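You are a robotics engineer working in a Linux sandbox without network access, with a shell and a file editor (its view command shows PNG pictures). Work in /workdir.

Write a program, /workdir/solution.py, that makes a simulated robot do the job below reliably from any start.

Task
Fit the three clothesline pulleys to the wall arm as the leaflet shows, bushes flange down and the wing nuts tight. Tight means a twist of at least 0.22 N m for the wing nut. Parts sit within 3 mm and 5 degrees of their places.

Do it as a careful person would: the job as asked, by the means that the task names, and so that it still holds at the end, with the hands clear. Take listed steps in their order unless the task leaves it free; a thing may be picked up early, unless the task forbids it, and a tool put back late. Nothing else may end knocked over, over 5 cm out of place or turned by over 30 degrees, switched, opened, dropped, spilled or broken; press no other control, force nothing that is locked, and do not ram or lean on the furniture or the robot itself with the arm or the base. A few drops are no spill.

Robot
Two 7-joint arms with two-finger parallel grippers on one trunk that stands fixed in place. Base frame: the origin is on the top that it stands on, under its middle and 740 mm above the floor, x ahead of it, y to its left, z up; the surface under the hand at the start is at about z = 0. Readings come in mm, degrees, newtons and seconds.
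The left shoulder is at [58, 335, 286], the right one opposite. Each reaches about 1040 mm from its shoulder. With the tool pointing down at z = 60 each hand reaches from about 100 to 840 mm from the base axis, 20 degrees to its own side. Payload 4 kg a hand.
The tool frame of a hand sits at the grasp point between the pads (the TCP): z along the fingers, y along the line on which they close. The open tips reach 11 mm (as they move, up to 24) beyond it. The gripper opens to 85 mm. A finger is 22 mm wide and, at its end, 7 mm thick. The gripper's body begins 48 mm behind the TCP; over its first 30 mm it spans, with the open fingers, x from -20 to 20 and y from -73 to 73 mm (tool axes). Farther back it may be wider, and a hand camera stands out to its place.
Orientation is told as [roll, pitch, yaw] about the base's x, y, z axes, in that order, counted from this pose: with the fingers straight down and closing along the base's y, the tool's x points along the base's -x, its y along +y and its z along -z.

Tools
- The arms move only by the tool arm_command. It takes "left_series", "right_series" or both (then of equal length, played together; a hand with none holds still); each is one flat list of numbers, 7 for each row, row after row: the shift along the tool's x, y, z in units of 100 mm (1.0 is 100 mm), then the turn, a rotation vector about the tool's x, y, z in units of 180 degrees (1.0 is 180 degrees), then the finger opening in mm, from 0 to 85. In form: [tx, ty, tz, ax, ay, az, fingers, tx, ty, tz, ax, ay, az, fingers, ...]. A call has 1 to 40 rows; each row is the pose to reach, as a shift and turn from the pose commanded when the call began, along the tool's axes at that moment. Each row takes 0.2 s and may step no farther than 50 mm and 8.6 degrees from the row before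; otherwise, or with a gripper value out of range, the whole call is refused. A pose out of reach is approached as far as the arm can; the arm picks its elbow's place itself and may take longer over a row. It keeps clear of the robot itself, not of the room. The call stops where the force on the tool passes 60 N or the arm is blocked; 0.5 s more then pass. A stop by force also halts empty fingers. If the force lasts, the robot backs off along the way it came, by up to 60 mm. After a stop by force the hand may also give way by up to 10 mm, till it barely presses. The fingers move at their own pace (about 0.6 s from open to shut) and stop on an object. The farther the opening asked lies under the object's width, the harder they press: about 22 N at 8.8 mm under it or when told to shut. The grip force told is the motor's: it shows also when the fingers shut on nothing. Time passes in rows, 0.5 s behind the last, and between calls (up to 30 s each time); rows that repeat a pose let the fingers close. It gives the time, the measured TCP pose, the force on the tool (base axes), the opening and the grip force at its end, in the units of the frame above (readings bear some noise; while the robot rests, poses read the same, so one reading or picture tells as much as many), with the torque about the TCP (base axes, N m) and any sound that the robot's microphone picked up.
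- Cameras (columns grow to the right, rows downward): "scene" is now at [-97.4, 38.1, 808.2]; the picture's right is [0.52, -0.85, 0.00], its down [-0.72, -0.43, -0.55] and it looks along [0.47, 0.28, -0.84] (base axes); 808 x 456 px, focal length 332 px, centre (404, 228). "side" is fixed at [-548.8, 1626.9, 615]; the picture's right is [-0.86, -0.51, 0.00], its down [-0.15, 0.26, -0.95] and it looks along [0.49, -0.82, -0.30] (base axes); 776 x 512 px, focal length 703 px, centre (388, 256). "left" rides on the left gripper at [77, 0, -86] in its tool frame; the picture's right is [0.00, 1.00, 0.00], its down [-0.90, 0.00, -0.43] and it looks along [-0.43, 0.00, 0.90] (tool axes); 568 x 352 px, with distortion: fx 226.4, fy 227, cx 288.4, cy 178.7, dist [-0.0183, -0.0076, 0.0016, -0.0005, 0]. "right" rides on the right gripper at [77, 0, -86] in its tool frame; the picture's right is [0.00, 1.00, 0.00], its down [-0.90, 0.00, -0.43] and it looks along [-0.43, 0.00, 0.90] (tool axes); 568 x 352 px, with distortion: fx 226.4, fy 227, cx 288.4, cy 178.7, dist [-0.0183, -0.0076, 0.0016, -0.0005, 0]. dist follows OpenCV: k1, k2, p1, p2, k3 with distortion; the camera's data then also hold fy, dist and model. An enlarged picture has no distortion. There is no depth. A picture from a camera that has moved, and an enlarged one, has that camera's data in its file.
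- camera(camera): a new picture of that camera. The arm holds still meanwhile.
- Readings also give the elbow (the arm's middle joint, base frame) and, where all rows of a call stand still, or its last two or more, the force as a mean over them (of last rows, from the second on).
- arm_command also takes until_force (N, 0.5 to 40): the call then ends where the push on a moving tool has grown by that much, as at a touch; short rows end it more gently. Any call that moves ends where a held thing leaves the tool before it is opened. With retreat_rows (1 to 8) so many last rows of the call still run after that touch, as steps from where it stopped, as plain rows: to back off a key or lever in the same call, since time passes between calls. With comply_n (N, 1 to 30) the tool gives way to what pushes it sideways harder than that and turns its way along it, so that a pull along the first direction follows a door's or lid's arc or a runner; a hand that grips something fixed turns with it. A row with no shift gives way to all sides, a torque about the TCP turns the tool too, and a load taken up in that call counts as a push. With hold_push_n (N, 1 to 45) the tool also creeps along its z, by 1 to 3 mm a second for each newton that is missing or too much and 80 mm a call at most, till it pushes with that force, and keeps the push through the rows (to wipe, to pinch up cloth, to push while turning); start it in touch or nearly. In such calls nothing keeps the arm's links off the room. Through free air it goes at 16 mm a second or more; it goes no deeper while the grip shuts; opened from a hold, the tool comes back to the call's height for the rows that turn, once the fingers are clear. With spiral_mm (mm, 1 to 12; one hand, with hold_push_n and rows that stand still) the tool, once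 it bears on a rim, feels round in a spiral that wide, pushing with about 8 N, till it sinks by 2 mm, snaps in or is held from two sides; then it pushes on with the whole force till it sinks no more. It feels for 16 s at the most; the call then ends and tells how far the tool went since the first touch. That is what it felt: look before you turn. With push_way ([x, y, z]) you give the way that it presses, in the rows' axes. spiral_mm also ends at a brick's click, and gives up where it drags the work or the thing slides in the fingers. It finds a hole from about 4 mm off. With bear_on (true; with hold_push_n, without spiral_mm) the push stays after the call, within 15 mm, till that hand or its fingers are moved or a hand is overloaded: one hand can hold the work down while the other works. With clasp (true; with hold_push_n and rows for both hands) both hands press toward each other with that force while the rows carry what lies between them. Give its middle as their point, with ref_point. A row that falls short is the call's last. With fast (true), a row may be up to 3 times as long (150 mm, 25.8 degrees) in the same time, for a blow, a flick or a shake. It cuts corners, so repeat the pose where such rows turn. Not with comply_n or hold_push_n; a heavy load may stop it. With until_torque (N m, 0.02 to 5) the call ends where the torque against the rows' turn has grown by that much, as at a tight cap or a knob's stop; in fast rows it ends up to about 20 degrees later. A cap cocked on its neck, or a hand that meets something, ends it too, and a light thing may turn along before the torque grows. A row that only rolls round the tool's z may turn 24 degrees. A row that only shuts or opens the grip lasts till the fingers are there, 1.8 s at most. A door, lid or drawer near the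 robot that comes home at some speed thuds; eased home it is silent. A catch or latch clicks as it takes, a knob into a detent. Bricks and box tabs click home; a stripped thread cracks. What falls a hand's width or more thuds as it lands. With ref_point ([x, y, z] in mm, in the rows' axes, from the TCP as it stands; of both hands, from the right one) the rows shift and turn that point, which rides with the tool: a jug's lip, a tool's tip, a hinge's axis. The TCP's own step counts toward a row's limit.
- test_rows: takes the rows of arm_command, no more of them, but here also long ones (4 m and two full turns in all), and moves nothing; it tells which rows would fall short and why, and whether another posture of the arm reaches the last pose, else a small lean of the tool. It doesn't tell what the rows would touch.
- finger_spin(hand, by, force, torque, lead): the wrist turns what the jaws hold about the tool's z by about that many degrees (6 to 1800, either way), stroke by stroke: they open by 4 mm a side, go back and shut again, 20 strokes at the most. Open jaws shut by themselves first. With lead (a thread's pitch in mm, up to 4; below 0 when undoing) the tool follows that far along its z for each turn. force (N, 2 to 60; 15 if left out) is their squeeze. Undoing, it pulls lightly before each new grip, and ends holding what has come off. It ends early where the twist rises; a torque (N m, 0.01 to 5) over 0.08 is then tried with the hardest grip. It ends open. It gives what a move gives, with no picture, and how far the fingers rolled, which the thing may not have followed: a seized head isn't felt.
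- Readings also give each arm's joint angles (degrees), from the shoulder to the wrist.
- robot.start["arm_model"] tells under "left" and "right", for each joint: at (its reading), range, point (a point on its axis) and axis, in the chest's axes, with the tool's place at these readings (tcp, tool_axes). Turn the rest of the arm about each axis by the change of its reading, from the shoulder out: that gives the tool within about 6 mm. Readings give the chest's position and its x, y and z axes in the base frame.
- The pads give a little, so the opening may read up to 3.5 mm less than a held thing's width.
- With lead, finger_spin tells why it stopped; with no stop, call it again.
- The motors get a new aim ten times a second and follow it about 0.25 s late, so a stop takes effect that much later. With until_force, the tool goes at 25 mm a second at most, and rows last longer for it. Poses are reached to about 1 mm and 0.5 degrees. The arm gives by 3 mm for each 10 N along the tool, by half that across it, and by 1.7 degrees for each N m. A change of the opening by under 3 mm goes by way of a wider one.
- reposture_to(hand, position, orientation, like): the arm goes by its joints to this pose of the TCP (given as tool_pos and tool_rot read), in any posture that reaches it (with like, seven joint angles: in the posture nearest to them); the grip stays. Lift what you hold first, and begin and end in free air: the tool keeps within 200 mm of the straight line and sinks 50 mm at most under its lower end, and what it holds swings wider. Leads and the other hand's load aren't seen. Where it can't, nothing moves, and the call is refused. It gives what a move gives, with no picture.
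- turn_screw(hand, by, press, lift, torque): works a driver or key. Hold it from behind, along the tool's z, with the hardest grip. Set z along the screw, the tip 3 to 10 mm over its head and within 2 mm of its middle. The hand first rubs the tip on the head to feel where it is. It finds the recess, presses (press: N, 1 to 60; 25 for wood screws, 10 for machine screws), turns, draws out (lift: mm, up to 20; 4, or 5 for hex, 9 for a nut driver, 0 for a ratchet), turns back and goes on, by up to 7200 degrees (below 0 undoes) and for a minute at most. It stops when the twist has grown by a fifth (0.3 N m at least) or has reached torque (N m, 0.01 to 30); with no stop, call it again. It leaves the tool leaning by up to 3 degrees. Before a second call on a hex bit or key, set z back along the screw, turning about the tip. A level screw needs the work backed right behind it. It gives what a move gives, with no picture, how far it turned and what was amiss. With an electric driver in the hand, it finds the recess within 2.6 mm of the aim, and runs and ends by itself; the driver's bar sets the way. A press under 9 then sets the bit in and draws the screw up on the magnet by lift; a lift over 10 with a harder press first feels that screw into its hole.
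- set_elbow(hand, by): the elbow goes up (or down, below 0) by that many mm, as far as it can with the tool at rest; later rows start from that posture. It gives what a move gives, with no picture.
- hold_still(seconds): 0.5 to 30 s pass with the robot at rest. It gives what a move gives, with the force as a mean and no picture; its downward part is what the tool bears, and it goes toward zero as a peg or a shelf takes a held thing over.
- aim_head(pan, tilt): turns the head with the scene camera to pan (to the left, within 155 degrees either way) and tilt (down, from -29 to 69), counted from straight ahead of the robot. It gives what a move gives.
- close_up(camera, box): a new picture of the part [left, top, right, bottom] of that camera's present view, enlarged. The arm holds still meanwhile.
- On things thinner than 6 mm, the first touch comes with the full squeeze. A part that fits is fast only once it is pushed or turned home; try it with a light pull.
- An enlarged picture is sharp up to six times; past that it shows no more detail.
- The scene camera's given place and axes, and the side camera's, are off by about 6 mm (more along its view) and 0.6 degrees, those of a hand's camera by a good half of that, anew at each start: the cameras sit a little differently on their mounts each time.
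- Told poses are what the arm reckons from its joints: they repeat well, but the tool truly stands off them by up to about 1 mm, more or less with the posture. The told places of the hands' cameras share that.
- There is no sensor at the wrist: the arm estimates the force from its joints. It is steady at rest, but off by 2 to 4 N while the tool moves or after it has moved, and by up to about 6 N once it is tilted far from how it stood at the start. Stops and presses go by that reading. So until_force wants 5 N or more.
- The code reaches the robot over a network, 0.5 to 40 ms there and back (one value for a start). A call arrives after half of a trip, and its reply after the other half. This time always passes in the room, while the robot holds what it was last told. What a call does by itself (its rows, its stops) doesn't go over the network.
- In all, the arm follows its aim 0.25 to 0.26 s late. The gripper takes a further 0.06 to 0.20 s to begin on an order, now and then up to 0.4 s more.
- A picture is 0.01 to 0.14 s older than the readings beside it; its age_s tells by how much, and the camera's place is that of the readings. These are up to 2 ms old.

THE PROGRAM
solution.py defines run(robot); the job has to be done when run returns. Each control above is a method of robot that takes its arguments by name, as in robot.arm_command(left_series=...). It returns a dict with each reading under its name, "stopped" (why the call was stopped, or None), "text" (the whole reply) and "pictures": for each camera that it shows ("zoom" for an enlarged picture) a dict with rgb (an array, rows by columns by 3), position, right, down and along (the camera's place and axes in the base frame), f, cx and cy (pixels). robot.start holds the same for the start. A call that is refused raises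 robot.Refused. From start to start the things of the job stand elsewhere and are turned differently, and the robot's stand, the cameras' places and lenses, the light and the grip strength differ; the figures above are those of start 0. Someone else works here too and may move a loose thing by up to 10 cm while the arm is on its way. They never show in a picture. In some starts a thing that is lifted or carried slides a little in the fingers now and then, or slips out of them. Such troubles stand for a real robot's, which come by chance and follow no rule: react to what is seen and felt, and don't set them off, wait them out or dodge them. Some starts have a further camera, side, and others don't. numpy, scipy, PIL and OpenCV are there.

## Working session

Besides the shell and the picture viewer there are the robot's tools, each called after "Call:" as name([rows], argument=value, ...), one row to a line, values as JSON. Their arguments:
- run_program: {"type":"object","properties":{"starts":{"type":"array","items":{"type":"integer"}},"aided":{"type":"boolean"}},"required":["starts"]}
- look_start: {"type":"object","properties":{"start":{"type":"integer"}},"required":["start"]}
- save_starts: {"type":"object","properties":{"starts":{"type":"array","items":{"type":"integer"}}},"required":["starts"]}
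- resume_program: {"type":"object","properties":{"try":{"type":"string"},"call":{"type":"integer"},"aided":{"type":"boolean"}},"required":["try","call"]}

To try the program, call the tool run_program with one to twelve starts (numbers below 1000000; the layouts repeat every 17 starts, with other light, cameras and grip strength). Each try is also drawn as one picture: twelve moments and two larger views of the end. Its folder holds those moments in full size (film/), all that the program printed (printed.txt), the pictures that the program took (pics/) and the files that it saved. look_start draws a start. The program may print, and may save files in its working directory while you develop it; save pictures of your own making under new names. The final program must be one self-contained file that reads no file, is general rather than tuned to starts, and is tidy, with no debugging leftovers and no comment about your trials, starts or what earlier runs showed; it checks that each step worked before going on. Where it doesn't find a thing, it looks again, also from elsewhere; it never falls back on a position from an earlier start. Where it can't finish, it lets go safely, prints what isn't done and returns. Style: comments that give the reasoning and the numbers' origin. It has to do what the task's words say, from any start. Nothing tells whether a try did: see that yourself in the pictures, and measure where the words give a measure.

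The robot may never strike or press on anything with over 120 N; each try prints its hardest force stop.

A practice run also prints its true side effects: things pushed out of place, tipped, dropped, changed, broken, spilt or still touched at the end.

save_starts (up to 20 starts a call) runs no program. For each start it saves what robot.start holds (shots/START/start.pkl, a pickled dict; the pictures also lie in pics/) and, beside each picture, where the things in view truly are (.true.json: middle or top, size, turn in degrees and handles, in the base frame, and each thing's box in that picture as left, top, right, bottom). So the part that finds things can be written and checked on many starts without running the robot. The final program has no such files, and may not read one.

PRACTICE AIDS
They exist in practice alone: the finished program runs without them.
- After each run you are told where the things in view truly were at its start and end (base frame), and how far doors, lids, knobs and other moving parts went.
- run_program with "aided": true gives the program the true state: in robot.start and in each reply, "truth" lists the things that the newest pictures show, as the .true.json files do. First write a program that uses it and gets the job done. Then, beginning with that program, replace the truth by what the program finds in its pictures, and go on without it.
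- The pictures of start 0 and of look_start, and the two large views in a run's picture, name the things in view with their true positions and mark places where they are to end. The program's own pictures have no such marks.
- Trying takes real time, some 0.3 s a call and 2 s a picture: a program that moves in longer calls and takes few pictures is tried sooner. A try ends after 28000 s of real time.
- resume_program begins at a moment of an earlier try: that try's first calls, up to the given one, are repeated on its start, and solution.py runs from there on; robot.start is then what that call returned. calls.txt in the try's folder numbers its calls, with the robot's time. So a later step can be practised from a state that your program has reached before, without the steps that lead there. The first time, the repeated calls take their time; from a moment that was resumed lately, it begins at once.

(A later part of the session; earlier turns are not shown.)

```bash
cd /workdir && cat src/75_finding.py src/80_survey.py
```

```text
# ---------------------------------------------------------------------------
# Finding things in pictures. The table is blue, and nothing on it is.
# ---------------------------------------------------------------------------

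LEAFLET_OUTLINE = np.array([(0, -1, 0), (0, -1, 0) + LEAFLET_TOP / LEAFLET_HALF_WIDTH,
                            (0, 1, 0) + LEAFLET_TOP / LEAFLET_HALF_WIDTH, (0, 1, 0)]) * LEAFLET_HALF_WIDTH
DECK_OUTLINE = np.array([(-180, -27, DECK_Z), (140, -27, DECK_Z), (140, 27, DECK_Z), (-180, 27, DECK_Z)])
GOOD_FIT = 0.45    # the support of a right model is 0.55 to 0.9, that of a wrong one about 0.3
SURE_FIT = 0.65    # no wrong model gets this far
FAIR_FIT = 0.34    # where a thread glitters or much is hidden, a right model's can be as low as 0.4
GOOD_CLUE = 0.25   # the clues to a part are 0.3 to 1.5, those of the bare table 0 to 0.3
# Bushes are orange and guards green: the mix of levels that shows it, and a limit halfway
# between the parts' values and the table's.
WARMTH = (1, 0, -1)
TINTS = {BUSHES: (WARMTH, 0.55), GUARDS: ((-1, 1, 0), 0.13)}
CELL = 4           # mm; the table is searched for clues at this spacing
# Leeways: what lies flat may shift and turn about the upright, what lies on its side may also
# rock a little, and what leans on something may lie anyhow.
FLAT, LYING, LEANING = (9, 9, 0.5, 0.2, 0.2, 5), (9, 9, 1, 4, 4, 5), (9, 9, 9, 10, 10, 10)


def blueness(levels):
    return levels @ (-1, -1, 2)


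def find_table(views):
    """The table's pose: the rectangle of its size, under the robot, that holds the most blue."""
    cell, half = 20, 1500
    x, y = np.meshgrid(span(half, cell), span(half, cell))
    ground = np.dstack([x, y, 0 * x])
    blue = np.array([view.sample(blueness(view.levels()), ground) for view in views])
    # What lies right before the robot is mostly table, and what lies far off is not.
    near = np.nanpercentile(blue[:, length(ground - 250 * X) < 350], 70)
    far = np.nanmedian(blue[:, length(ground) > 1100])
    votes = np.sign(np.nansum(np.sign(blue - (0.45 * near + 0.55 * far)), 0)).astype(np.float32)
    found = []
    for yaw in span(90, 1.5):
        pixels = (ground @ turn(yaw * Z).T)[..., :2].astype(np.float32) / cell + half / cell
        turned = cv2.remap(votes, pixels, None, cv2.INTER_LINEAR)
        shares = cv2.blur(turned, [2 * side // cell + 1 for side in TABLE_HALF])
        shares *= np.all(np.abs(ground[..., :2]) < TABLE_HALF, -1)
        found.append((shares.max(), upright(0, 0, 0, yaw) @ frame(ground.reshape(-1, 3)[shares.argmax()])))
    share, table = best_fit(found)
    # The robot stands near the free edge, so the wall is on the far side of the middle.
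    return share, table if table[:3, 3] @ table[:3, 0] > 0 else table @ upright(0, 0, 0, 180)


def find_leaflet(view, about, shifts, turns, band):
    yaws = heading(about[:3, 0]) + span(turns, 5)
    return find_outline(view, view.levels().mean(2), LEAFLET_OUTLINE, 0.3, yaws, apply(about, grid(band, *shifts)), band)


def find_decks(view, about, shifts):
    """The bare metal may mirror the room's light, bluish but bright, or be dull and grey: a fit for each."""
    places, levels = apply(about, grid(12, *shifts)), view.levels()
    return [find_outline(view, image, DECK_OUTLINE, contrast, span(90, 4), places, 12)
            for image, contrast in ((levels @ (2, 0, -1), 0.35), (-blueness(levels), 0.15))]


def contrasts(view, table):
    """Each pixel's levels over those of the bare table round it."""
    rows, columns = np.indices(view.blocked.shape)
    ground = apply(inverse(table), view.on_level(np.dstack([columns, rows]), 0))
    bare = np.all(np.abs(ground[..., :2]) < TABLE_HALF, -1) & (view.blocked == 0)
    filled = np.where(bare[..., None], view.rgb, np.median(view.rgb[bare], 0) if bare.any() else 0)
    # The median spans at least 126 mm, twice the size of the largest part.
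    around = cv2.medianBlur(shrunk(np.uint8(filled), 6 * max(view.scale, 1)), 21)
    return view.levels() - np.log(cv2.resize(around, tuple(view.size)) + 8.0)


def tinted(contrast, kind, share=1.0):
    """The pixels that have at least this share of the kind's tint."""
    way, limit = TINTS[kind]
    return contrast @ way >= share * limit


def crookedness(view, contrast):
    """How strongly edges run more than one way near each pixel, as a shadow's or the deck's do not."""
    free = cv2.erode(1 - view.blocked, np.ones((11, 11)))
    gx, gy = (cv2.Sobel(np.float32(contrast.mean(2)), cv2.CV_32F, *order, scale=1 / 8) * free
              for order in ((1, 0), (0, 1)))
    xx, yy, xy = (cv2.GaussianBlur(product, (0, 0), 5 * view.scale) for product in (gx * gx, gy * gy, gx * gy))
    return np.sqrt(np.maximum((xx + yy) / 2 - np.hypot((xx - yy) / 2, xy), 0))


def likeliest(view, contrast, kind, area, half):
    """The strongest clue to a part of the kind within the half sizes round a pose, and its place."""
    blur = kind.radius() / 2
    if kind in TINTS:
        clues = tinted(contrast, kind)
    elif kind is SHEAVES:  # cream: warm even in the shade, bright even in glare, and not plain as the deck is
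        clues = (contrast[..., 0] > np.where(contrast @ WARMTH > 0.1, -0.1, 0.35)) * 20 * crookedness(view, contrast)
    else:  # nuts mirror what is round them, and show only by their many edges
        clues, blur = 10 * crookedness(view, contrast), CELL
    x, y = np.meshgrid(span(half[0], CELL), span(half[1], CELL))
    places = apply(area, np.dstack([x, y, np.full(x.shape, 0.7 * kind.height)]))
    clues = np.nan_to_num(view.sample(clues, places)) * (view.pixels_per_mm(places) > 0.35)
    clues = cv2.GaussianBlur(clues, (0, 0), blur / CELL)
    return clues.max(), places.reshape(-1, 3)[clues.argmax()]


def come_to_rest(view, kind, pose, level):
    """The part as it must lie if it is seen at this pose, with its axes named in one fixed way."""
    if kind is SHEAVES and tilt(pose) > 100:  # it is the same both ways up
        pose = pose @ frame(kind.height * Z, turn(180 * X))
    if tilt(pose) < 8:
        pose = levelled(pose)
    elif tilt(pose) > 172:
        pose = levelled(pose @ frame(axes=turn(180 * X))) @ frame(axes=turn(180 * X))
    # Its size tells its distance only roughly; unless it lies on something else, the level tells it.
    above, ray = apply(pose, kind.shape.corners)[:, 2].min() - level, pose[:3, 3] - view.eye
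    if above < 6:
        pose = shifted(pose, -ray * above / ray[2])
    # The pads close along a level line. That suits a round part's y, and any other that is nearly level.
    roll = wrapped(heading(pose[2, :3]), kind.period or 360)
    if 1 < tilt(pose) < 179 and (not kind.period or abs(roll) < 16):
        pose = pose @ upright(0, 0, 0, roll)
    return Part(kind, pose)


def find_resting(view, kind, axes, place, level):
    """Looks for the part near the place, with these axes or any turn of them about the upright."""
    leeway, turns = (FLAT, kind.turns(90)) if axes[2, 2] ** 2 > 0.99 else (LYING, [180 * Z])
    return locate(view, kind.shape, kind.lying(axes, place, level), (20 * X, 20 * Y), leeway, turns)


def find_leaning(view, kind, place, level):
    """Looks for the part near the place, tipped in any way."""
    rolls = (0, 45, 90, 135) if kind.period else [0]
    poses = [kind.lying(turn(bearing * Z) @ tipped(angle, roll), place, level) for bearing, angle, roll
             in itertools.product(range(0, 360, 15), range(0, 91 if kind is SHEAVES else 181, 15), rolls)]
    step = kind.radius() / 10
    rough = search(view, kind.shape, poses, grid(step, 20 * X, 20 * Y), step)[:8]
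    return best_fit(locate(view, kind.shape, pose, (5 * step * X, 5 * step * Y), LEANING, 6 * np.eye(3))
                    for _, pose in rough)


def identify(view, kind, point, world, thorough, known=None):
    """The part of the kind that stands near the point or, if thorough, lies there anyhow; else None.

    From some sides two ways of lying look alike, so the pose that it was known to have gets a lead.
    """
    def place_on(level):
        return view.on_level(view.project(point), level + kind.height / 2)

    def gap_to(solids, level):
        return gaps(np.r_[place_on(level), 0], solids)

    if thorough and kind in TINTS:
        # Among so many poses, some would fit the edges of other things.
        own = cv2.medianBlur(np.uint8(tinted(contrasts(view, world.table), kind, 0.7)), 5)
        view.heeded = np.float32(cv2.distanceTransform(1 - own, cv2.DIST_L2, 3) < 3 * view.scale)
    on_deck = thorough and gap_to(world.wall_arm_solids()[:1], DECK_Z) < kind.height / 2 + 1
    level = DECK_Z * on_deck

    def fits():
        """Each fit as (support, pose, lead over the others), the likeliest and quickest first."""
        if known is not None and tilt(known) > 1:
            yield *locate(view, kind.shape, known, (16 * X, 16 * Y), LYING, [12 * Z]), 0.1
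        for axes in kind.rests if thorough else kind.rests[:1]:
            yield *find_resting(view, kind, axes, place_on(level), level), 0
        others = world.wall_arm_solids() + world.leaflet_solids()
        others += [part.solid() for part in world.loose if length(part.middle() - point) > 1]
        if thorough and gap_to(others, level) < kind.radius() + HAND_ERROR:
            yield *find_leaning(view, kind, place_on(level), level), -0.1

    least, found = GOOD_FIT, None
    for support, pose, lead in fits():
        if support > GOOD_FIT and support + lead > least:
            least, found = support + lead, come_to_rest(view, kind, pose, level)
        if least > SURE_FIT:
            break
    return found


# ---------------------------------------------------------------------------
# Looking: keeps the world's record true to what the cameras show.
# ---------------------------------------------------------------------------


class Survey:
    def __init__(self, link, world, mover):
        self.link, self.world, self.mover = link, world, mover
        self.head = link.readings["head pan, tilt"]
        self.cells = grid(25, (TABLE_HALF[0] - 25) * X, (TABLE_HALF[1] - 25) * Y)  # in the table's frame
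        self.promise = np.ones(len(self.cells))  # how much a look at each cell is worth
        self.astray = set()                      # kinds of which a part may have tumbled

    def block_robot(self, sight, stance=None):
        """Blocks the robot as it stands, or as it would with one arm at the stance."""
        balls = [stance.balls if stance and stance.arm is arm else arm.balls() for arm in self.mover.arms]
        sight.block_balls(np.vstack([TRUNK_BALLS, *balls]), 4)
        return sight

    def block_furniture(self, sight):
        """Blocks the leaflet and all that rises above the deck."""
        for box in self.world.leaflet_solids(self.world.doubt) + self.world.wall_arm_solids()[1:]:
            sight.block(points_in(box, HAND_ERROR / 2))
        return sight

    # --- The room and the wall arm ---

    def head_view(self, pan):
        self.link.call("aim_head", pan=float(self.head[0] + pan), tilt=float(self.head[1]))
        rows, columns = self.link.robot.start["pictures"]["scene"]["rgb"].shape[:2]
        reply = self.link.call("close_up", camera="scene", box=[0, 0, columns, rows])
        return self.block_robot(View(reply["pictures"]["zoom"]))

    def find_room(self):
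        """Finds table, leaflet and wall arm roughly, with the head."""
        for arm in self.mover.arms:  # above the leaflet, wherever it stands
            arm.move(shifted(arm.aim, Z * max(LEAFLET_TOP[2] + 110 - arm.aim[2, 3], 0)), stride=30.0)
        views = [self.head_view(pan) for pan in (-50, 50, 0)]
        share, table = find_table(views)
        whole = (TABLE_HALF[0] * X, TABLE_HALF[1] * Y)
        for view in reversed(views):
            leaflet_score, leaflet = find_leaflet(view, table, whole, 45, 16)
            view.block(apply(leaflet, LEAFLET_OUTLINE))
            deck_score, deck = best_fit(find_decks(view, table, whole))
            if share > 0.25 and min(leaflet_score, deck_score) > 0.5:
                self.world.table, self.world.leaflet, self.world.wall_arm = table, leaflet, deck
                self.expect_near(deck, 400)
                return
        self.head = (self.head[0] + 20, self.head[1] - 4)
        raise Trouble("table, leaflet and wall arm are not all seen")

    def go_to_see(self, worth):
        """Takes a hand to the high posture whose sight is worth most for its time.

        Returns that arm, or None if no sight is worth anything.
        """
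        stances = []
        for arm in self.mover.arms:
            for stance in self.mover.airy_stances(arm, (280, 430, 580), (-120, -60, 0, 60, 120)):
                value = worth(self.block_robot(arm.camera.sight(stance.pose), stance))
                if value > 0:
                    stances.append(stance._replace(cost=(40 + self.mover.effort(stance)) / value))
        return self.mover.travel(stances, lambda stance: stance.cost).arm if stances else None

    def overview(self, points):
        """A hand's picture that shows as many of these points as may be."""
        arm = self.go_to_see(lambda sight: (sight.sees(points, 25).mean() ** 2
                                            * min(sight.pixels_per_mm(points).min(), 0.45)))
        if arm is None:
            raise Trouble("no hand can get a view of the work")
        return self.block_robot(arm.camera.whole())

    def measure_leaflet(self):
        outline = apply(self.world.leaflet, LEAFLET_OUTLINE)
        view = self.overview(np.vstack([np.linspace(a, b, 5) for a, b in zip(outline, np.roll(outline, 1, 0))]))
        score, leaflet = find_leaflet(view, self.world.leaflet, (60 * X, 60 * Y), 5, 12)
        if score < 0.5:
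            raise Trouble("the leaflet is not seen well")
        self.world.leaflet, self.world.doubt = leaflet, HAND_ERROR

    def measure_wall_arm(self):
        """Finds the wall arm from above. It may have been moved by 100 mm since it was last seen."""
        world = self.world
        view = self.overview(apply(world.wall_arm, grid(50, 200 * X, 50 * Y) - 20 * X))
        view.block(apply(world.leaflet, LEAFLET_OUTLINE))
        reach = 150 if any(world.fitted) else 300  # the head may have taken something else for it
        decks = [deck for score, deck in find_decks(view, world.wall_arm, (reach * X, reach * Y)) if score > 0.4]
        # The deck is the same both ways round, and the wall plate tells its ends apart. Fitted
        # parts drown that out and blur the deck's ends, but by then the way round is known.
        ways, least = decks + [deck @ upright(-40, 0, 0, 180) for deck in decks], GOOD_FIT
        if any(world.fitted):
            ways, least = [way for way in ways if way[:3, 0] @ world.wall_arm[:3, 0] > 0], FAIR_FIT
        support, pose = best_fit(locate(view, world.assembly(), way, (48 * way[:3, 0], 12 * way[:3, 1]),
                                        (9, 9, 0.5, 0.1, 0.1, 2), [3 * Z]) for way in ways)
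        if support < least:
            raise Trouble("the wall arm is not seen well")
        world.wall_arm, world.wall_arm_sure = upright(*pose[:2, 3], 0, heading(pose[:3, 0])), True

    def refit_wall_arm(self, arm, index):
        """From above a stud: the deck's edges give the wall arm's turn, and that stud its place."""
        world, axes = self.world, self.world.wall_arm[:3, :3]
        view = self.block_robot(arm.camera.whole())
        for part in world.stacks():
            view.block(points_in(part.solid(), 2))
        support, pose = locate(view, WALL_ARM, world.wall_arm, [10 * axes[:, 1]], (0.1, 3, 0.3, 0.1, 0.1, 2), axes=axes)
        if support > GOOD_FIT:  # else too little of the deck shows, and the stud alone decides
            world.wall_arm = upright(*pose[:2, 3], 0, heading(pose[:3, 0]))

        def anchor(shape, pose, shifts, screens):
            view = arm.camera.around(apply(pose, shape.middle), shape.radius + 22)
            support, found = locate(view, shape, pose, shifts, (9, 9, 0.1, 0.1, 0.1, 1),
                                    screens=[arm.finger_screen(), arm.held().screen(), *screens])
            if support > FAIR_FIT:
                world.wall_arm = shifted(world.wall_arm, (found - pose)[:3, 3] * (1, 1, 0))
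            return support > FAIR_FIT

        # The top part is easy to find but has 1 mm of play; then the stud's end is not mistaken.
        shifts = (12 * axes[:, 0], 4 * axes[:, 1])
        if world.fitted[index]:
            self.trust_wall_arm(anchor(*world.stack(index)[-1].screen(), shifts, [(STUD, world.stud(index))]))
            anchor(STUD, world.stud(index), (1.5 * X, 1.5 * Y), [part.screen() for part in world.stack(index)])
        else:
            self.trust_wall_arm(anchor(STUD, world.stud(index), shifts, []))

    def trust_wall_arm(self, seen):
        if not seen:
            self.world.wall_arm_sure = False
            raise Trouble("the wall arm is not where it was")

    # --- Loose parts ---

    def expect_near(self, pose, reach):
        """Makes all the table worth a look again, and most of all what lies within reach of the pose."""
        distances = length((apply(self.world.table, self.cells) - pose[:3, 3])[:, :2])
        self.promise = np.maximum(self.promise, 1 + 50 * np.exp(-(distances / reach) ** 2))

    def misses(self, kind):
        """Whether a part of the kind is needed that is neither known to lie somewhere nor held."""
        held = [arm.load for arm in self.mover.arms if arm.load and arm.load.kind is kind]
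        return len(self.world.of_kind(kind) + held) < len(self.world.lacking(kind))

    def lose(self, part):
        """Notes that the part has fallen or been moved, and may now lie anyhow."""
        self.world.loose = [other for other in self.world.loose if other is not part]
        self.astray.add(part.kind)
        self.expect_near(part.pose, 120)

    def covered(self, sight):
        """The cells of the table on which a part would show well."""
        points = apply(self.world.table, self.cells) + 10 * Z
        return sight.sees(points, 20) & (sight.pixels_per_mm(points) > 0.4)

    def scan(self, arm):
        """Adds to the record the missing parts that this hand sees, and any that has come near it."""
        world = self.world
        view = self.block_furniture(self.block_robot(arm.camera.whole()))
        self.promise[self.covered(view)] = 0
        contrast, blocked = contrasts(view, world.table), view.blocked
        for kind in filter(world.lacking, KINDS):
            thorough, view.blocked = kind in self.astray and self.misses(kind), blocked.copy()
            if not thorough:
                view.block(points_in(world.wall_arm_solids()[0], HAND_ERROR / 2))
            for _ in range(7):
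                for part in world.loose:
                    view.block(points_in(part.solid(), 5))
                area = world.table, np.subtract(TABLE_HALF, 15 if thorough else 60)
                if not self.misses(kind):
                    area = upright(*arm.aim[:2, 3]), (80, 80)
                clue, place = likeliest(view, contrast, kind, *area)
                if clue < GOOD_CLUE * (0.8 if thorough else 1):
                    break
                view.block(place + grid(16, 16 * X, 16 * Y))
                self.note(identify(arm.camera.around(place, 55), kind, place, world, thorough))

    def note(self, part):
        world = self.world
        if part is None or any(length(part.middle() - known.middle()) < 15 for known in world.loose):
            return
        index = world.stud_through(part)
        if index is None:
            world.loose.append(part)
        elif index in world.lacking(part.kind):
            world.unchecked.add(index)

    def search(self, kind):
        """Looks over the table until all parts of the kind are known, or all of it is seen."""
        world = self.world
        while self.misses(kind) and not world.unchecked:
            before = self.promise.sum()
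            arm = self.go_to_see(lambda sight: self.promise[self.covered(self.block_furniture(sight))].sum())
            if arm:
                self.scan(arm)
            if self.misses(kind) and self.promise.sum() > before - 5:
                self.lose(Part(kind, world.wall_arm))
                if not world.of_kind(kind):
                    world.unchecked.update(world.lacking(kind))
                    raise Trouble(f"no {kind.name} is to be seen")
                return

    def refit_loose(self, arm, part):
        view = arm.camera.around(part.middle(), part.kind.radius() + 25)
        seen = identify(view, part.kind, part.middle(), self.world, part.kind in self.astray, part.pose)
        if seen is None:
            self.lose(part)
            raise Trouble(f"the {part.kind.name} is no longer there")
        part.pose = seen.pose

    def calibrate(self, arm):
        """Finds where the hand's camera truly sits, from one part seen from three sides."""
        world, hand = self.world, hand_balls(arm.opening())
        parts = [part for part in world.loose if part.stands()] + [top for index in range(3) for top in world.stack(index)[-1:]]
        for part in sorted(parts, key=lambda part: apart(part.pose, arm.pose()) + 5 * part.pose[2, 3]):
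            routes = [[hover_over(part.pose @ upright(0, 0, 0, yaw + more) @ frame(axes=FINGERS_DOWN), hand)
                       for more in (0, 0, 45, 90, 135, 180)] for yaw in range(0, 360, 30)]
            stances = self.mover.stances(arm, routes, arm.opening(), [])
            if stances:
                break
        else:
            raise Trouble(f"the {arm.hand} hand has no part to adjust its camera on")
        self.mover.travel(stances)
        sightings = []
        for angle in (0, 90, 90):
            if angle:
                arm.roll(-angle)
            view = arm.camera.around(part.middle(), part.kind.radius() + 22)
            support, pose = locate(view, part.kind.shape, part.pose, (16 * X, 16 * Y), (9, 9, 9, 0.3, 0.3, 5),
                                   part.kind.turns(8), [arm.finger_screen()])
            if support < GOOD_FIT:
                self.trust_wall_arm(part.stands())
                self.lose(part)
                raise Trouble(f"the {part.kind.name} is no longer there")
            sightings.append((view.told, apply(inverse(view.pose), pose[:3, 3])))

        def misses(guess):
            # Over so small a range of distances, a turn of the camera acts as a shift does.
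            place = np.r_[guess[3:], part.pose[2, 3]]
            return np.concatenate([apply(told, guess[:3] + seen) - place for told, seen in sightings])

        fit = least_squares(misses, np.r_[0, 0, 0, part.pose[:2, 3]])
        if length(fit.fun.reshape(-1, 3)[:, :2]).max() > 1.2:
            raise Trouble("the three views of a part do not agree")
        arm.camera.mounting, arm.camera.calibrated = frame(fit.x[:3]), True

    # --- Parts in the fingers and on the studs ---

    def refit_load(self, arm):
        """Measures how the part sits in the fingers. It can slide and tip only between the pads."""
        part, axes, screens = arm.held(), arm.pose()[:3, :3], [arm.finger_screen()]
        view = arm.camera.around(part.middle(), part.kind.radius() + 16)
        shape, (x, y, z) = part.kind.shape, axes.T
        firm = locate(view, shape, part.pose, (4 * x, y), (3, 1, 0.1, 0.2, 0.2, 2), screens=screens, axes=axes)
        slid = locate(view, shape, part.pose, (12 * x, y, 12 * z), (3, 1, 3, 1, 6, 2), [40 * y], screens, axes)
        support, pose = best_fit([firm, (slid[0] - 0.05, slid[1])])
        if support < GOOD_FIT:
            raise Trouble(f"the {part.kind.name} does not sit as it should in the fingers")
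        arm.load.pose = inverse(arm.pose()) @ pose

    def find_on_stud(self, arm, index, part, turns, height_leeway):
        """The pose in the stud's frame at which this part of it is seen, or None if it is not."""
        stud, kind = self.world.stud(index), part.kind
        view = arm.camera.around(apply(stud, part.middle()), kind.radius() + 14)
        screens = [arm.finger_screen(), (STUD, stud)]
        screens += [other.screen() for other in self.world.stack(index) if other.kind is not kind]
        support, pose = locate(view, kind.shape, stud @ part.pose, (8 * X, 8 * Y), (4, 4, height_leeway, 0.5, 0.5, 5),
                               kind.turns(turns), screens)
        return inverse(stud) @ pose if support > GOOD_FIT and apart(pose, stud) < 8 else None

    def inspect_stud(self, arm, index):
        """Records a part that is newly on the stud, as fitted if it sits right; tells whether there is one."""
        world, kind = self.world, self.world.next_kind(index)
        pose = self.find_on_stud(arm, index, Part(kind, upright(0, 0, kind.seat_z)), 90, 3)
        if pose is None:
            return False
        world.unchecked.discard(index)
        yaw = heading(pose[:3, 0])
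        # A guard that is not square to the deck stands on it, 7 mm too high.
        if kind is NUTS or (pose[2, 3] < kind.seat_z + 4 and (kind is not GUARDS or abs(wrapped(yaw, 180)) < 5)):
            height = np.clip(pose[2, 3], NUT_TIGHT_Z, kind.seat_z) if kind is NUTS else kind.seat_z
            world.fitted[index].append(Part(kind, upright(0, 0, height, yaw)))
        else:
            world.loose.append(Part(kind, world.stud(index) @ pose))
            self.astray.add(kind)
        return True

    def doubt_nut(self, index, reason):
        """Ends the step, to look anew for the wall arm and for the nut on this stud."""
        self.world.fitted[index].pop()
        self.world.unchecked.add(index)
        self.world.wall_arm_sure = False
        raise Trouble(reason)

    def follow_nut(self, arm, index, turns):
        """Looks where the nut is now. That shows, too, if the wall arm has given way a little."""
        world, nut = self.world, self.world.fitted[index][-1]
        pose = self.find_on_stud(arm, index, nut, turns, 0.5)
        if pose is None:
            self.doubt_nut(index, "the wing nut is not seen on its stud")
        world.wall_arm = world.wall_arm @ frame(pose[:3, 3] * (1, 1, 0))
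        nut.pose = upright(0, 0, np.clip(pose[2, 3], NUT_TIGHT_Z, NUTS.seat_z), heading(pose[:3, 0]))
```

```bash
cd /workdir && cat src/90_job.py
```

```text
# ---------------------------------------------------------------------------
# The job.
# ---------------------------------------------------------------------------

# The hand leans only where it could not reach otherwise, or to stand up a part that has tumbled.
LEANS = (0, -5, 5, -10, 10, -17, 17, -25, 25, -33, 33, -40)
STUD_LEAN, MOST_LEAN = 26, 63
RELAY_COST = 30.0   # seconds for putting a part down and taking it anew
SET_BACK = 45.0     # so far back, a held part does not hide the stud from the hand's camera
MOST_SLIDE = 42.0   # the wall arm has to end within 50 mm of where it stood
HUB_WIDTH = 18.0
PASS_WINGS = 56.0   # the opening at which the fingers go round the 41 mm wings
STROKE = 210.0      # a half turn, and the play of the wings between the pads
TIGHT = 0.4         # N m: the 0.22 that is asked for, and three times the measurement's noise

# A way of holding a part and, if it is to be put down, the axes that it is to have then.
Way = namedtuple("Way", "arm load cost rest", defaults=[None])


def tool_poses(place, load, most_lean=MOST_LEAN):
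    """The tool's poses with its load at the place, for each turn that leaves the part the same."""
    poses = [place @ upright(0, 0, 0, yaw) @ inverse(load.pose) for yaw in load.kind.yaws()]
    return [pose for pose in poses if angle_between(pose[:3, 2], -Z) < most_lean]


def by_cost(way):
    return way.cost


class Planner:
    """Works out where and how the hands can work. It moves nothing."""

    def __init__(self, world, mover):
        self.world, self.mover = world, mover

    def pick_stances(self, arm, load, part):
        routes = [descent(pose, hand_balls(load.opening())) for pose in tool_poses(part.pose, load)]
        clutter = self.world.clutter_solids(but_part=part, but_stud=self.world.stud_through(part))
        return self.mover.stances(arm, routes, load.opening(), clutter)

    def stud_stances(self, arm, load, index):
        kind, stud = load.kind, self.world.stud(index, load.kind.seat_z)
        carried, routes = carried_balls(load.opening(), load), []
        for yaw in range(0, 180, 15) if kind is NUTS else [0]:
            for pose in tool_poses(stud @ upright(0, 0, 0, yaw), load, STUD_LEAN):
                routes.append(descent(pose, carried, SET_BACK))
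                if kind is NUTS:  # it gets a quarter turn before it is let go
                    routes[-1] += [turned_about(pose, stud[:3, 3], angle * Z) for angle in (-45, -90)]
        return self.mover.stances(arm, routes, load.opening(), self.world.clutter_solids(but_stud=index), load)

    def table_stances(self, arm, load, rest, near, suits):
        """Stances for putting the load down in the open, with the axes of the rest, as suits(part) wants."""
        world, kind = self.world, load.kind
        spots = apply(world.table, grid(50, (TABLE_HALF[0] - 100) * X, (TABLE_HALF[1] - 100) * Y))
        balls = np.c_[spots + 15 * Z, np.full(len(spots), kind.radius())]
        free = np.minimum(gaps(balls, world.clutter_solids() + world.room_solids()) - 40,
                          ball_gaps(balls, TRUNK_BALLS) - 80)
        spots = sorted(spots[free > 0], key=lambda spot: length(spot - (near + world.wall_arm[:3, 3]) / 2))
        bearings = range(0, 360 if rest[2, 2] < 0.99 else kind.period or 1, 45)
        carried = carried_balls(load.opening(), load)
        for spot, bearing in itertools.product(spots[:60], bearings):
            place = kind.lying(turn(bearing * Z) @ rest, spot)
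            routes = [descent(pose, carried) for pose in tool_poses(place, load, MOST_LEAN + 10)]
            found = self.mover.stances(arm, routes, load.opening(), world.clutter_solids(), load)
            if cheapest(found) < 5 and suits(Part(kind, place)):
                return found
        return []

    def turning_stances(self, arms, index, shift=0 * X):
        """Stances whose pose is the end of a stroke, and whose hover is above its beginning."""
        world = replace(self.world, wall_arm=shifted(self.world.wall_arm, shift))
        routes = []
        for yaw in range(0, 360, 15):
            # The tips stay clear of the guard, and well below the hub's top at 11 mm.
            end = world.stud(index, NUT_TIGHT_Z + 3.5 + tip_reach(HUB_WIDTH)) @ frame(axes=turn(yaw * Z) @ FINGERS_DOWN)
            stroke = [end @ upright(0, 0, 0, -angle) for angle in np.linspace(0, STROKE, 9)]
            routes.append([hover_over(stroke[-1], hand_balls(PASS_WINGS)), *stroke])
        return [stance._replace(cost=2 * stance.cost) for arm in arms
                for stance in self.mover.stances(arm, routes, PASS_WINGS, world.clutter_solids(but_stud=index))]

    def best_shift(self):
        """The shift of the wall arm that best lets the hands turn the nuts that are left."""
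        def drawback(shift):
            return length(shift) / 5 + max(cheapest(self.turning_stances(self.mover.arms, index, shift))
                                           for index in set(range(3)) - self.world.tight)

        def is_free(shift):
            rim = apply(self.world.wall_arm, [*(grid(15, 165 * X, 30 * Y) - 20 * X), *(grid(15, 45 * Y) - 180 * X)])
            balls = np.c_[rim + shift + 10 * Z, np.full(len(rim), 10)]
            others = self.world.room_solids() + [part.solid() for part in self.world.loose]
            return min(gaps(balls, others).min(), ball_gaps(balls, TRUNK_BALLS).min()) > 0

        if drawback(0 * X) < 15:
            return 0 * X
        shifts = [shift for shift in grid(10, 40 * X, 40 * Y)
                  if length(shift) > 15 and length(self.world.slid + shift) < MOST_SLIDE and is_free(shift)]
        return min([0 * X, *shifts], key=drawback)

    def deck_stances(self, shift):
        """Stances for sliding the wall arm. The fingers take the deck halfway between two studs."""
        routes = []
        for x, yaw in itertools.product((-52, 52), (0, 180)):
            pose = self.world.wall_arm @ upright(x, 0, 3 + tip_reach(54), yaw) @ frame(axes=FINGERS_DOWN)
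            routes.append(descent(pose, hand_balls(76.0)) + descent(shifted(pose, shift), hand_balls(76.0)))
        return [stance for arm in self.mover.arms
                for stance in self.mover.stances(arm, routes, 76.0, [part.solid() for part in self.world.loose])]

    def pairing(self, kind):
        """Pairs the standing parts with the studs. Returns the easiest pair as (part, stud, way to
        take it, way to fit it), or None. If the two ways differ, the part is put down between."""
        parts, studs = [part for part in self.world.of_kind(kind) if part.stands()], self.world.lacking(kind)
        if not parts:
            return None
        for leans in (LEANS[:1], LEANS):
            loads = {lean: kind.grip(kind.holds[0], lean) for lean in leans}
            ways = [Way(arm, load, 0.04 * lean ** 2 + self.mover.switch_cost(arm))
                    for arm in self.mover.arms for lean, load in loads.items() if load]
            extra = np.array([way.cost for way in ways])
            taking = np.array([[cheapest(self.pick_stances(arm, load, part)) for arm, load, *_ in ways] for part in parts])
            fitting = np.array([[cheapest(self.stud_stances(arm, load, index)) for arm, load, *_ in ways] for index in studs])
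            # For each part, stud, way to take and way to fit.
            costs = (taking + extra)[:, None, :, None] + fitting[:, None] + (1 - np.eye(len(ways))) * (RELAY_COST + extra)
            best = costs.min((2, 3))
            pairs = list(zip(*linear_sum_assignment(best)))
            if max(best[pair] for pair in pairs) < 10:
                break
        k, m = min(pairs, key=lambda pair: best[pair])
        take, fit = np.unravel_index(costs[k, m].argmin(), costs.shape[2:])
        return (parts[k], studs[m], ways[take], ways[fit]) if best[k, m] < IMPOSSIBLE else None

    def ways(self, part, load, cost, rest):
        ways = [Way(arm, load, cost + cheapest(self.pick_stances(arm, load, part)) + self.mover.switch_cost(arm), rest)
                for arm in self.mover.arms]
        return [way for way in ways if way.cost < IMPOSSIBLE]

    def regrips(self, part, rest):
        """The ways to take the part, as it lies, so that it can be left to lie with the axes of the rest."""
        kind, ways = part.kind, []
        for hold, lean in itertools.product(kind.holds, range(-180, 180, 6)):
            wrist = turn(hold.yaw * Z) @ turn(lean * Y) @ Z  # the way to it, in the part's frame
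            axes = rest
            if rest is kind.rests[0]:  # where the hand would lean by over 25 degrees, the part's slack helps
                slack = np.clip(lean - np.clip(lean, -25, 25), -kind.slack, kind.slack)
                axes = tipped(-slack, -hold.yaw)
            ups = [max((lie[2] @ turn(yaw * Z) for yaw in kind.yaws()), key=wrist.dot)
                   for lie in (part.pose[:3, :3], axes)]
            leans = np.array([angle_between(up, wrist) for up in ups])
            load = leans.max() < MOST_LEAN and kind.grip(hold, lean, ups)
            if load:
                ways += self.ways(part, load, leans @ leans / 200 + 10 * (hold is not kind.holds[0]), axes)
        return ways

    def pinches(self, part):
        """The ways to take the part from straight above, wherever the pads would face each other on it."""
        points, ways = apply(part.pose, part.kind.shape.filling()), []
        for yaw, aside, share in itertools.product(range(0, 180, 15), (0, -7, 7), (0, 0.5)):
            axes = turn(yaw * Z)
            local = (points - points.mean(0) * (1, 1, 0)) @ axes
            tips_z = local[:, 2].min() + TIP_GAP + share * np.ptp(local[:, 2])
            between = local[(np.abs(local[:, 0] - aside) < PAD_HALF_WIDTH) & (local[:, 2] > tips_z)]
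            if len(between) < 50:
                continue
            first, last = (between[side * between[:, 1] > (side * between[:, 1]).max() - 2].mean(0) for side in (-1, 1))
            width, skew = np.ptp(between[:, 1]) + 1, angle_between(last - first, Y)
            if skew < 25 and width + FINGER_SPARE < 85:  # 25 degrees lie well within the pads' friction
                middle = points.mean(0) * (1, 1, 0) + axes @ (aside, (first + last)[1] / 2, tips_z + tip_reach(width))
                for way_round in (0, 180):
                    tool = frame(middle, turn((yaw + way_round) * Z) @ FINGERS_DOWN)
                    load = Load(part.kind, inverse(tool) @ part.pose, width)
                    ways += self.ways(part, load, skew / 3 + abs(aside) / 2 + 8 * share, part.pose[:3, :3])
        return ways


class Job:
    def __init__(self, robot):
        link = Link(robot)
        self.world = World()
        self.arms = [Arm(link, "left"), Arm(link, "right")]
        self.mover = Mover(self.world, self.arms)
        self.survey = Survey(link, self.world, self.mover)
        self.planner = Planner(self.world, self.mover)

    # --- Handling parts ---

    def pick(self, way, part):
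        arm, load, name = way.arm, way.load, part.kind.name
        if not arm.camera.calibrated:
            self.survey.calibrate(arm)

        def look(arm):
            self.survey.refit_loose(arm, part)
            self.survey.scan(arm)

        arm.set_fingers(load.opening())
        stance = self.mover.approach(lambda: self.planner.pick_stances(arm, load, part), look)
        if arm.feel(stance.hover, stance.pose) and arm.pose()[2, 3] > stance.pose[2, 3] + 3:
            self.world.wall_arm_sure = False
            self.survey.lose(part)
            raise Trouble(f"the fingers met something above the {name}")
        # A part that has tumbled may well turn in the closing fingers.
        if not arm.close_on(load.width) and (part.stands() or arm.opening() < 3):
            self.survey.lose(part)
            raise Trouble(f"the fingers did not close on the {name}")
        self.world.loose.remove(part)
        arm.load = replace(load)
        self.mover.rise(arm)

    def let_go(self, arm):
        arm.release()
        self.mover.rise(arm)

    def put_down(self, arm, rest=None, suits=bool):
        """Puts the held part on a free spot: with the axes of the rest, or else as it hangs."""
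        kind, near = arm.load.kind, arm.aim[:3, 3]
        if rest is None:
            rest = kind.rests[0] if tilt(arm.held().pose) < 25 else arm.held().pose[:3, :3]

        def look(arm):
            self.survey.scan(arm)
            with suppress(Trouble):  # however it sits, the table is found by touch
                self.survey.refit_load(arm)

        stance = self.mover.approach(lambda: self.planner.table_stances(arm, arm.load, rest, near, suits), look)
        if not arm.feel(stance.hover, shifted(stance.pose, 6 * Z)):
            arm.feel(shifted(stance.pose, -1.5 * Z), stride=2.5)
        if arm.pose()[2, 3] > stance.pose[2, 3] + 20:
            raise Trouble(f"the {kind.name} met something above the table")
        pose = stance.pose @ arm.load.pose
        if tilt(pose) < kind.slack + 5:
            pose = kind.lying(levelled(pose)[:3, :3], apply(pose, kind.shape.middle))
        self.world.loose.append(Part(kind, pose))
        self.let_go(arm)

    def rescue(self, part):
        """Brings a part that lies awkwardly a step nearer to standing in the open; tells whether it can.

        The part is stood up if one grip will do for that. Else it is laid on its side where the next
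        grip will, or just taken out into the open.
        """
        planner, (standing, on_side) = self.planner, part.kind.rests[:2]
        plans = ((partial(planner.regrips, part, standing), bool),
                 (partial(planner.regrips, part, on_side), lambda placed: planner.regrips(placed, standing)),
                 (partial(planner.pinches, part), bool))
        for ways, suits in plans:
            for way in sorted(ways(), key=by_cost)[:3]:
                if planner.table_stances(way.arm, way.load, way.rest, part.middle(), suits):
                    self.pick(way, part)
                    self.put_down(way.arm, way.rest, suits)
                    return True
        return False

    def mount(self, arm, index):
        """Puts the held part on the stud."""
        kind, world = arm.load.kind, self.world

        def look(arm):
            self.survey.refit_wall_arm(arm, index)
            self.survey.refit_load(arm)

        for _ in range(3):
            stance = self.mover.approach(lambda: self.planner.stud_stances(arm, arm.load, index), look)
            entry = shifted(stance.pose, Z * (STUD_TOP_Z + 4 - kind.seat_z))
            world.unchecked.add(index)
            arm.move(hover_over(stance.pose, arm.carried_balls()), entry, stride=10.0)
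            arm.settle()
            arm.feel(entry, shifted(stance.pose, -1.5 * Z), stride=2.5)
            if arm.held().pose[2, 3] < kind.seat_z + 1.8:
                break
            self.mover.rise(arm)
        else:
            raise Trouble(f"the {kind.name} does not go onto the stud")
        arm.load = None  # it is the stud's now, whatever happens next
        if kind is NUTS:
            arm.swing(world.stud(index)[:3, 3], -90)
        self.let_go(arm)
        if not self.survey.inspect_stud(arm, index):
            self.survey.lose(Part(kind, world.stud(index)))
            raise Trouble(f"the {kind.name} is not seen on its stud")

    def check_stud(self, index):
        """Takes a look at a stud on which a part may have come to sit."""
        kind = self.world.next_kind(index)
        loads = filter(None, (kind.grip(kind.holds[0], lean) for lean in (0, -20, 20)))
        stances = [stance for load, arm in itertools.product(loads, self.arms) if arm.camera.calibrated
                   for stance in self.planner.stud_stances(arm, load, index)]
        self.world.unchecked.discard(index)
        arm = self.mover.travel(stances).arm
        arm.set_fingers(85)
        self.survey.inspect_stud(arm, index)

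    def fit_one(self, kind):
        world = self.world
        self.survey.search(kind)
        if world.unchecked or any(self.rescue(part) for part in world.of_kind(kind) if not part.stands()):
            return
        if kind is NUTS and self.shift_wall_arm():
            return
        pair = self.planner.pairing(kind)
        if pair is None:
            if not any(self.rescue(part) for part in world.of_kind(kind) if part.stands()):
                # The record may be wrong about what is in the way.
                world.loose, world.wall_arm_sure = [], False
                self.survey.lose(Part(kind, world.wall_arm))
                raise Trouble(f"no {kind.name} can be brought to a stud")
            return
        part, index, taker, fitter = pair
        self.pick(taker, part)
        if fitter is taker:
            self.mount(taker.arm, index)
        else:
            self.put_down(taker.arm, kind.rests[0],
                          lambda placed: cheapest(self.planner.pick_stances(fitter.arm, fitter.load, placed)) < 4)

    # --- Tightening ---

    def shift_wall_arm(self):
        """Slides the wall arm a little if a stud is too near the robot or the leaflet for turning
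        a nut on it. Tells whether it did."""
        shift = self.planner.best_shift()
        if not shift.any():
            return False
        stance = self.mover.travel(self.planner.deck_stances(shift))
        arm, self.world.wall_arm_sure = stance.arm, False
        arm.set_fingers(76.0)
        if arm.feel(stance.hover, stance.pose) or not arm.close_on(54):
            raise Trouble("the fingers did not close on the wall arm")
        self.world.slid = self.world.slid + shift
        arm.move(shifted(arm.aim, shift), stride=3.0)
        self.let_go(arm)
        return True

    def twist(self, arm, stroke, idle):
        """Turns the gripped nut by the stroke at the most and lets go; returns the angle and the last twist.

        The torque reading is off by up to 0.5 N m and wanders as the arm moves; idle is about what
        it reads with no load. The true twist is what it drops by as the fingers open.
        """
        start = heading(arm.aim[:3, 0])

        def turned():
            return wrapped(start - heading(arm.aim[:3, 0]) - 90) + 90

        # Pressed down with about 10 N, the light wall arm holds on to the table rather than turn along.
        arm.move(shifted(arm.aim, -4.5 * Z))
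        if arm.roll(stroke, until_torque=0.25):
            arm.move(shifted(arm.aim, -4.5 * Z))  # the stop has ended the push
            # The hub may slip for 25 degrees before the pads meet the wings.
            torques = [idle]
            while len(torques) <= 12 and turned() < stroke and np.mean(torques[-2:]) < idle + TIGHT + 0.15:
                arm.roll(3)
                torques.append(arm.torque())
        loaded = arm.torque()
        arm.release()
        return turned(), loaded - arm.torque()

    def tighten(self, index):
        """Runs the nut down by half turns. It is held by its hub with the wings across the
        pads, whose edges then drive the wings; held by its tips it would slip at 0.2 N m."""
        world, nut = self.world, self.world.fitted[index][-1]
        if self.shift_wall_arm():
            return
        best = min(self.planner.turning_stances(self.arms, index), key=self.mover.effort, default=None)
        if best is None:
            raise Trouble("no hand can turn the wing nut")
        arm = best.arm
        if not arm.camera.calibrated:
            self.survey.calibrate(arm)
        arm.set_fingers(PASS_WINGS)
        end = self.mover.approach(lambda: self.planner.turning_stances([arm], index),
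                                  lambda _: self.survey.follow_nut(arm, index, 90)).pose
        seat, idle = world.stud(index, NUT_TIGHT_Z), []

        def before_end(axis):
            return heading(axis) - heading(end[:3, 1])

        # The nut has about 13 half turns to go, and some strokes end early.
        for _ in range(30):
            pose = world.stud(index) @ nut.pose
            now = wrapped(before_end(arm.aim[:3, 1]) - 105) + 105
            if arm.feel(shifted(end, (pose - seat)[:3, 3]) @ upright(0, 0, 0, -now)):
                self.survey.doubt_nut(index, "the fingers met something beside the wing nut")
            # A stroke under 50 degrees could not tighten. The closing pads push the wings into line.
            stroke = min((before_end(pose[:3, 0]) - 50) % 180 + 50, STROKE)
            idle.append(arm.torque())
            arm.roll(now - stroke)
            if not arm.close_on(HUB_WIDTH):
                self.survey.doubt_nut(index, "the fingers did not close on the wing nut's hub")
            turned, twist = self.twist(arm, stroke, np.mean(idle))
            nut.pose = upright(0, 0, -PITCH * turned / 360, -turned) @ nut.pose
            self.survey.follow_nut(arm, index, 45)
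            if twist > TIGHT:
                if nut.pose[2, 3] > NUT_TIGHT_Z + 3:
                    self.survey.doubt_nut(index, "the wing nut sticks above its seat")
                world.tight.add(index)
                world.wall_arm_sure = False  # the last twist may have turned it
                return
        raise Trouble("the wing nut does not get tight")

    # --- The order of things ---

    def free_hand(self, arm):
        """Lets go of all but a carried part, and comes up."""
        if arm.has_lost_load():
            self.survey.lose(arm.held())
            arm.load = None
        if not arm.load and arm.fingers == 0:
            self.let_go(arm)
        self.mover.rise(arm)

    def next_step(self):
        """What is to be done next, or None if the job is done."""
        world = self.world
        if world.table is None:
            return self.survey.find_room
        if world.doubt > HAND_ERROR:
            return self.survey.measure_leaflet
        if len(world.tight) == 3:
            return None
        if not world.wall_arm_sure:
            return self.survey.measure_wall_arm
        steps = [partial(self.put_down, arm) for arm in self.arms if arm.load]
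        steps += [partial(self.check_stud, index) for index in world.unchecked]
        steps += [partial(self.tighten, index) for index in set(range(3)) - set(world.lacking(NUTS)) - world.tight]
        steps += [partial(self.fit_one, kind) for kind in KINDS if world.lacking(kind)]
        return steps[0]

    def work(self):
        """Takes one step after another: about 25 if nothing goes wrong."""
        troubles = 0
        for _ in range(90):
            try:
                for arm in self.arms:
                    self.free_hand(arm)
                step = self.next_step()
                if step is None or troubles > 25:
                    return
                step()
            except Trouble as trouble:
                print(f"Trying anew: {trouble}.")
                troubles += 1
                self.mover.shun_last()

    def withdraw(self, arm):
        with suppress(Trouble):
            self.free_hand(arm)
            if arm.load:
                self.put_down(arm)
        with suppress(Trouble):
            if arm.aim[2, 3] < 2 * HOVER_Z:
                self.mover.travel(self.mover.airy_stances(arm, (280, 400), [0]))

    def report(self):
        undone = [f"{kind.name} on stud {index + 1}" for kind in KINDS for index in self.world.lacking(kind)]
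        undone += [f"tightening stud {index + 1}" for index in range(3) if index not in self.world.tight]
        print("Not done: " + ", ".join(undone) + "." if undone else "All three pulleys are fitted and tight.")


def run(robot):
    job = Job(robot)
    job.work()
    for arm in job.arms:
        job.withdraw(arm)
    job.report()
```

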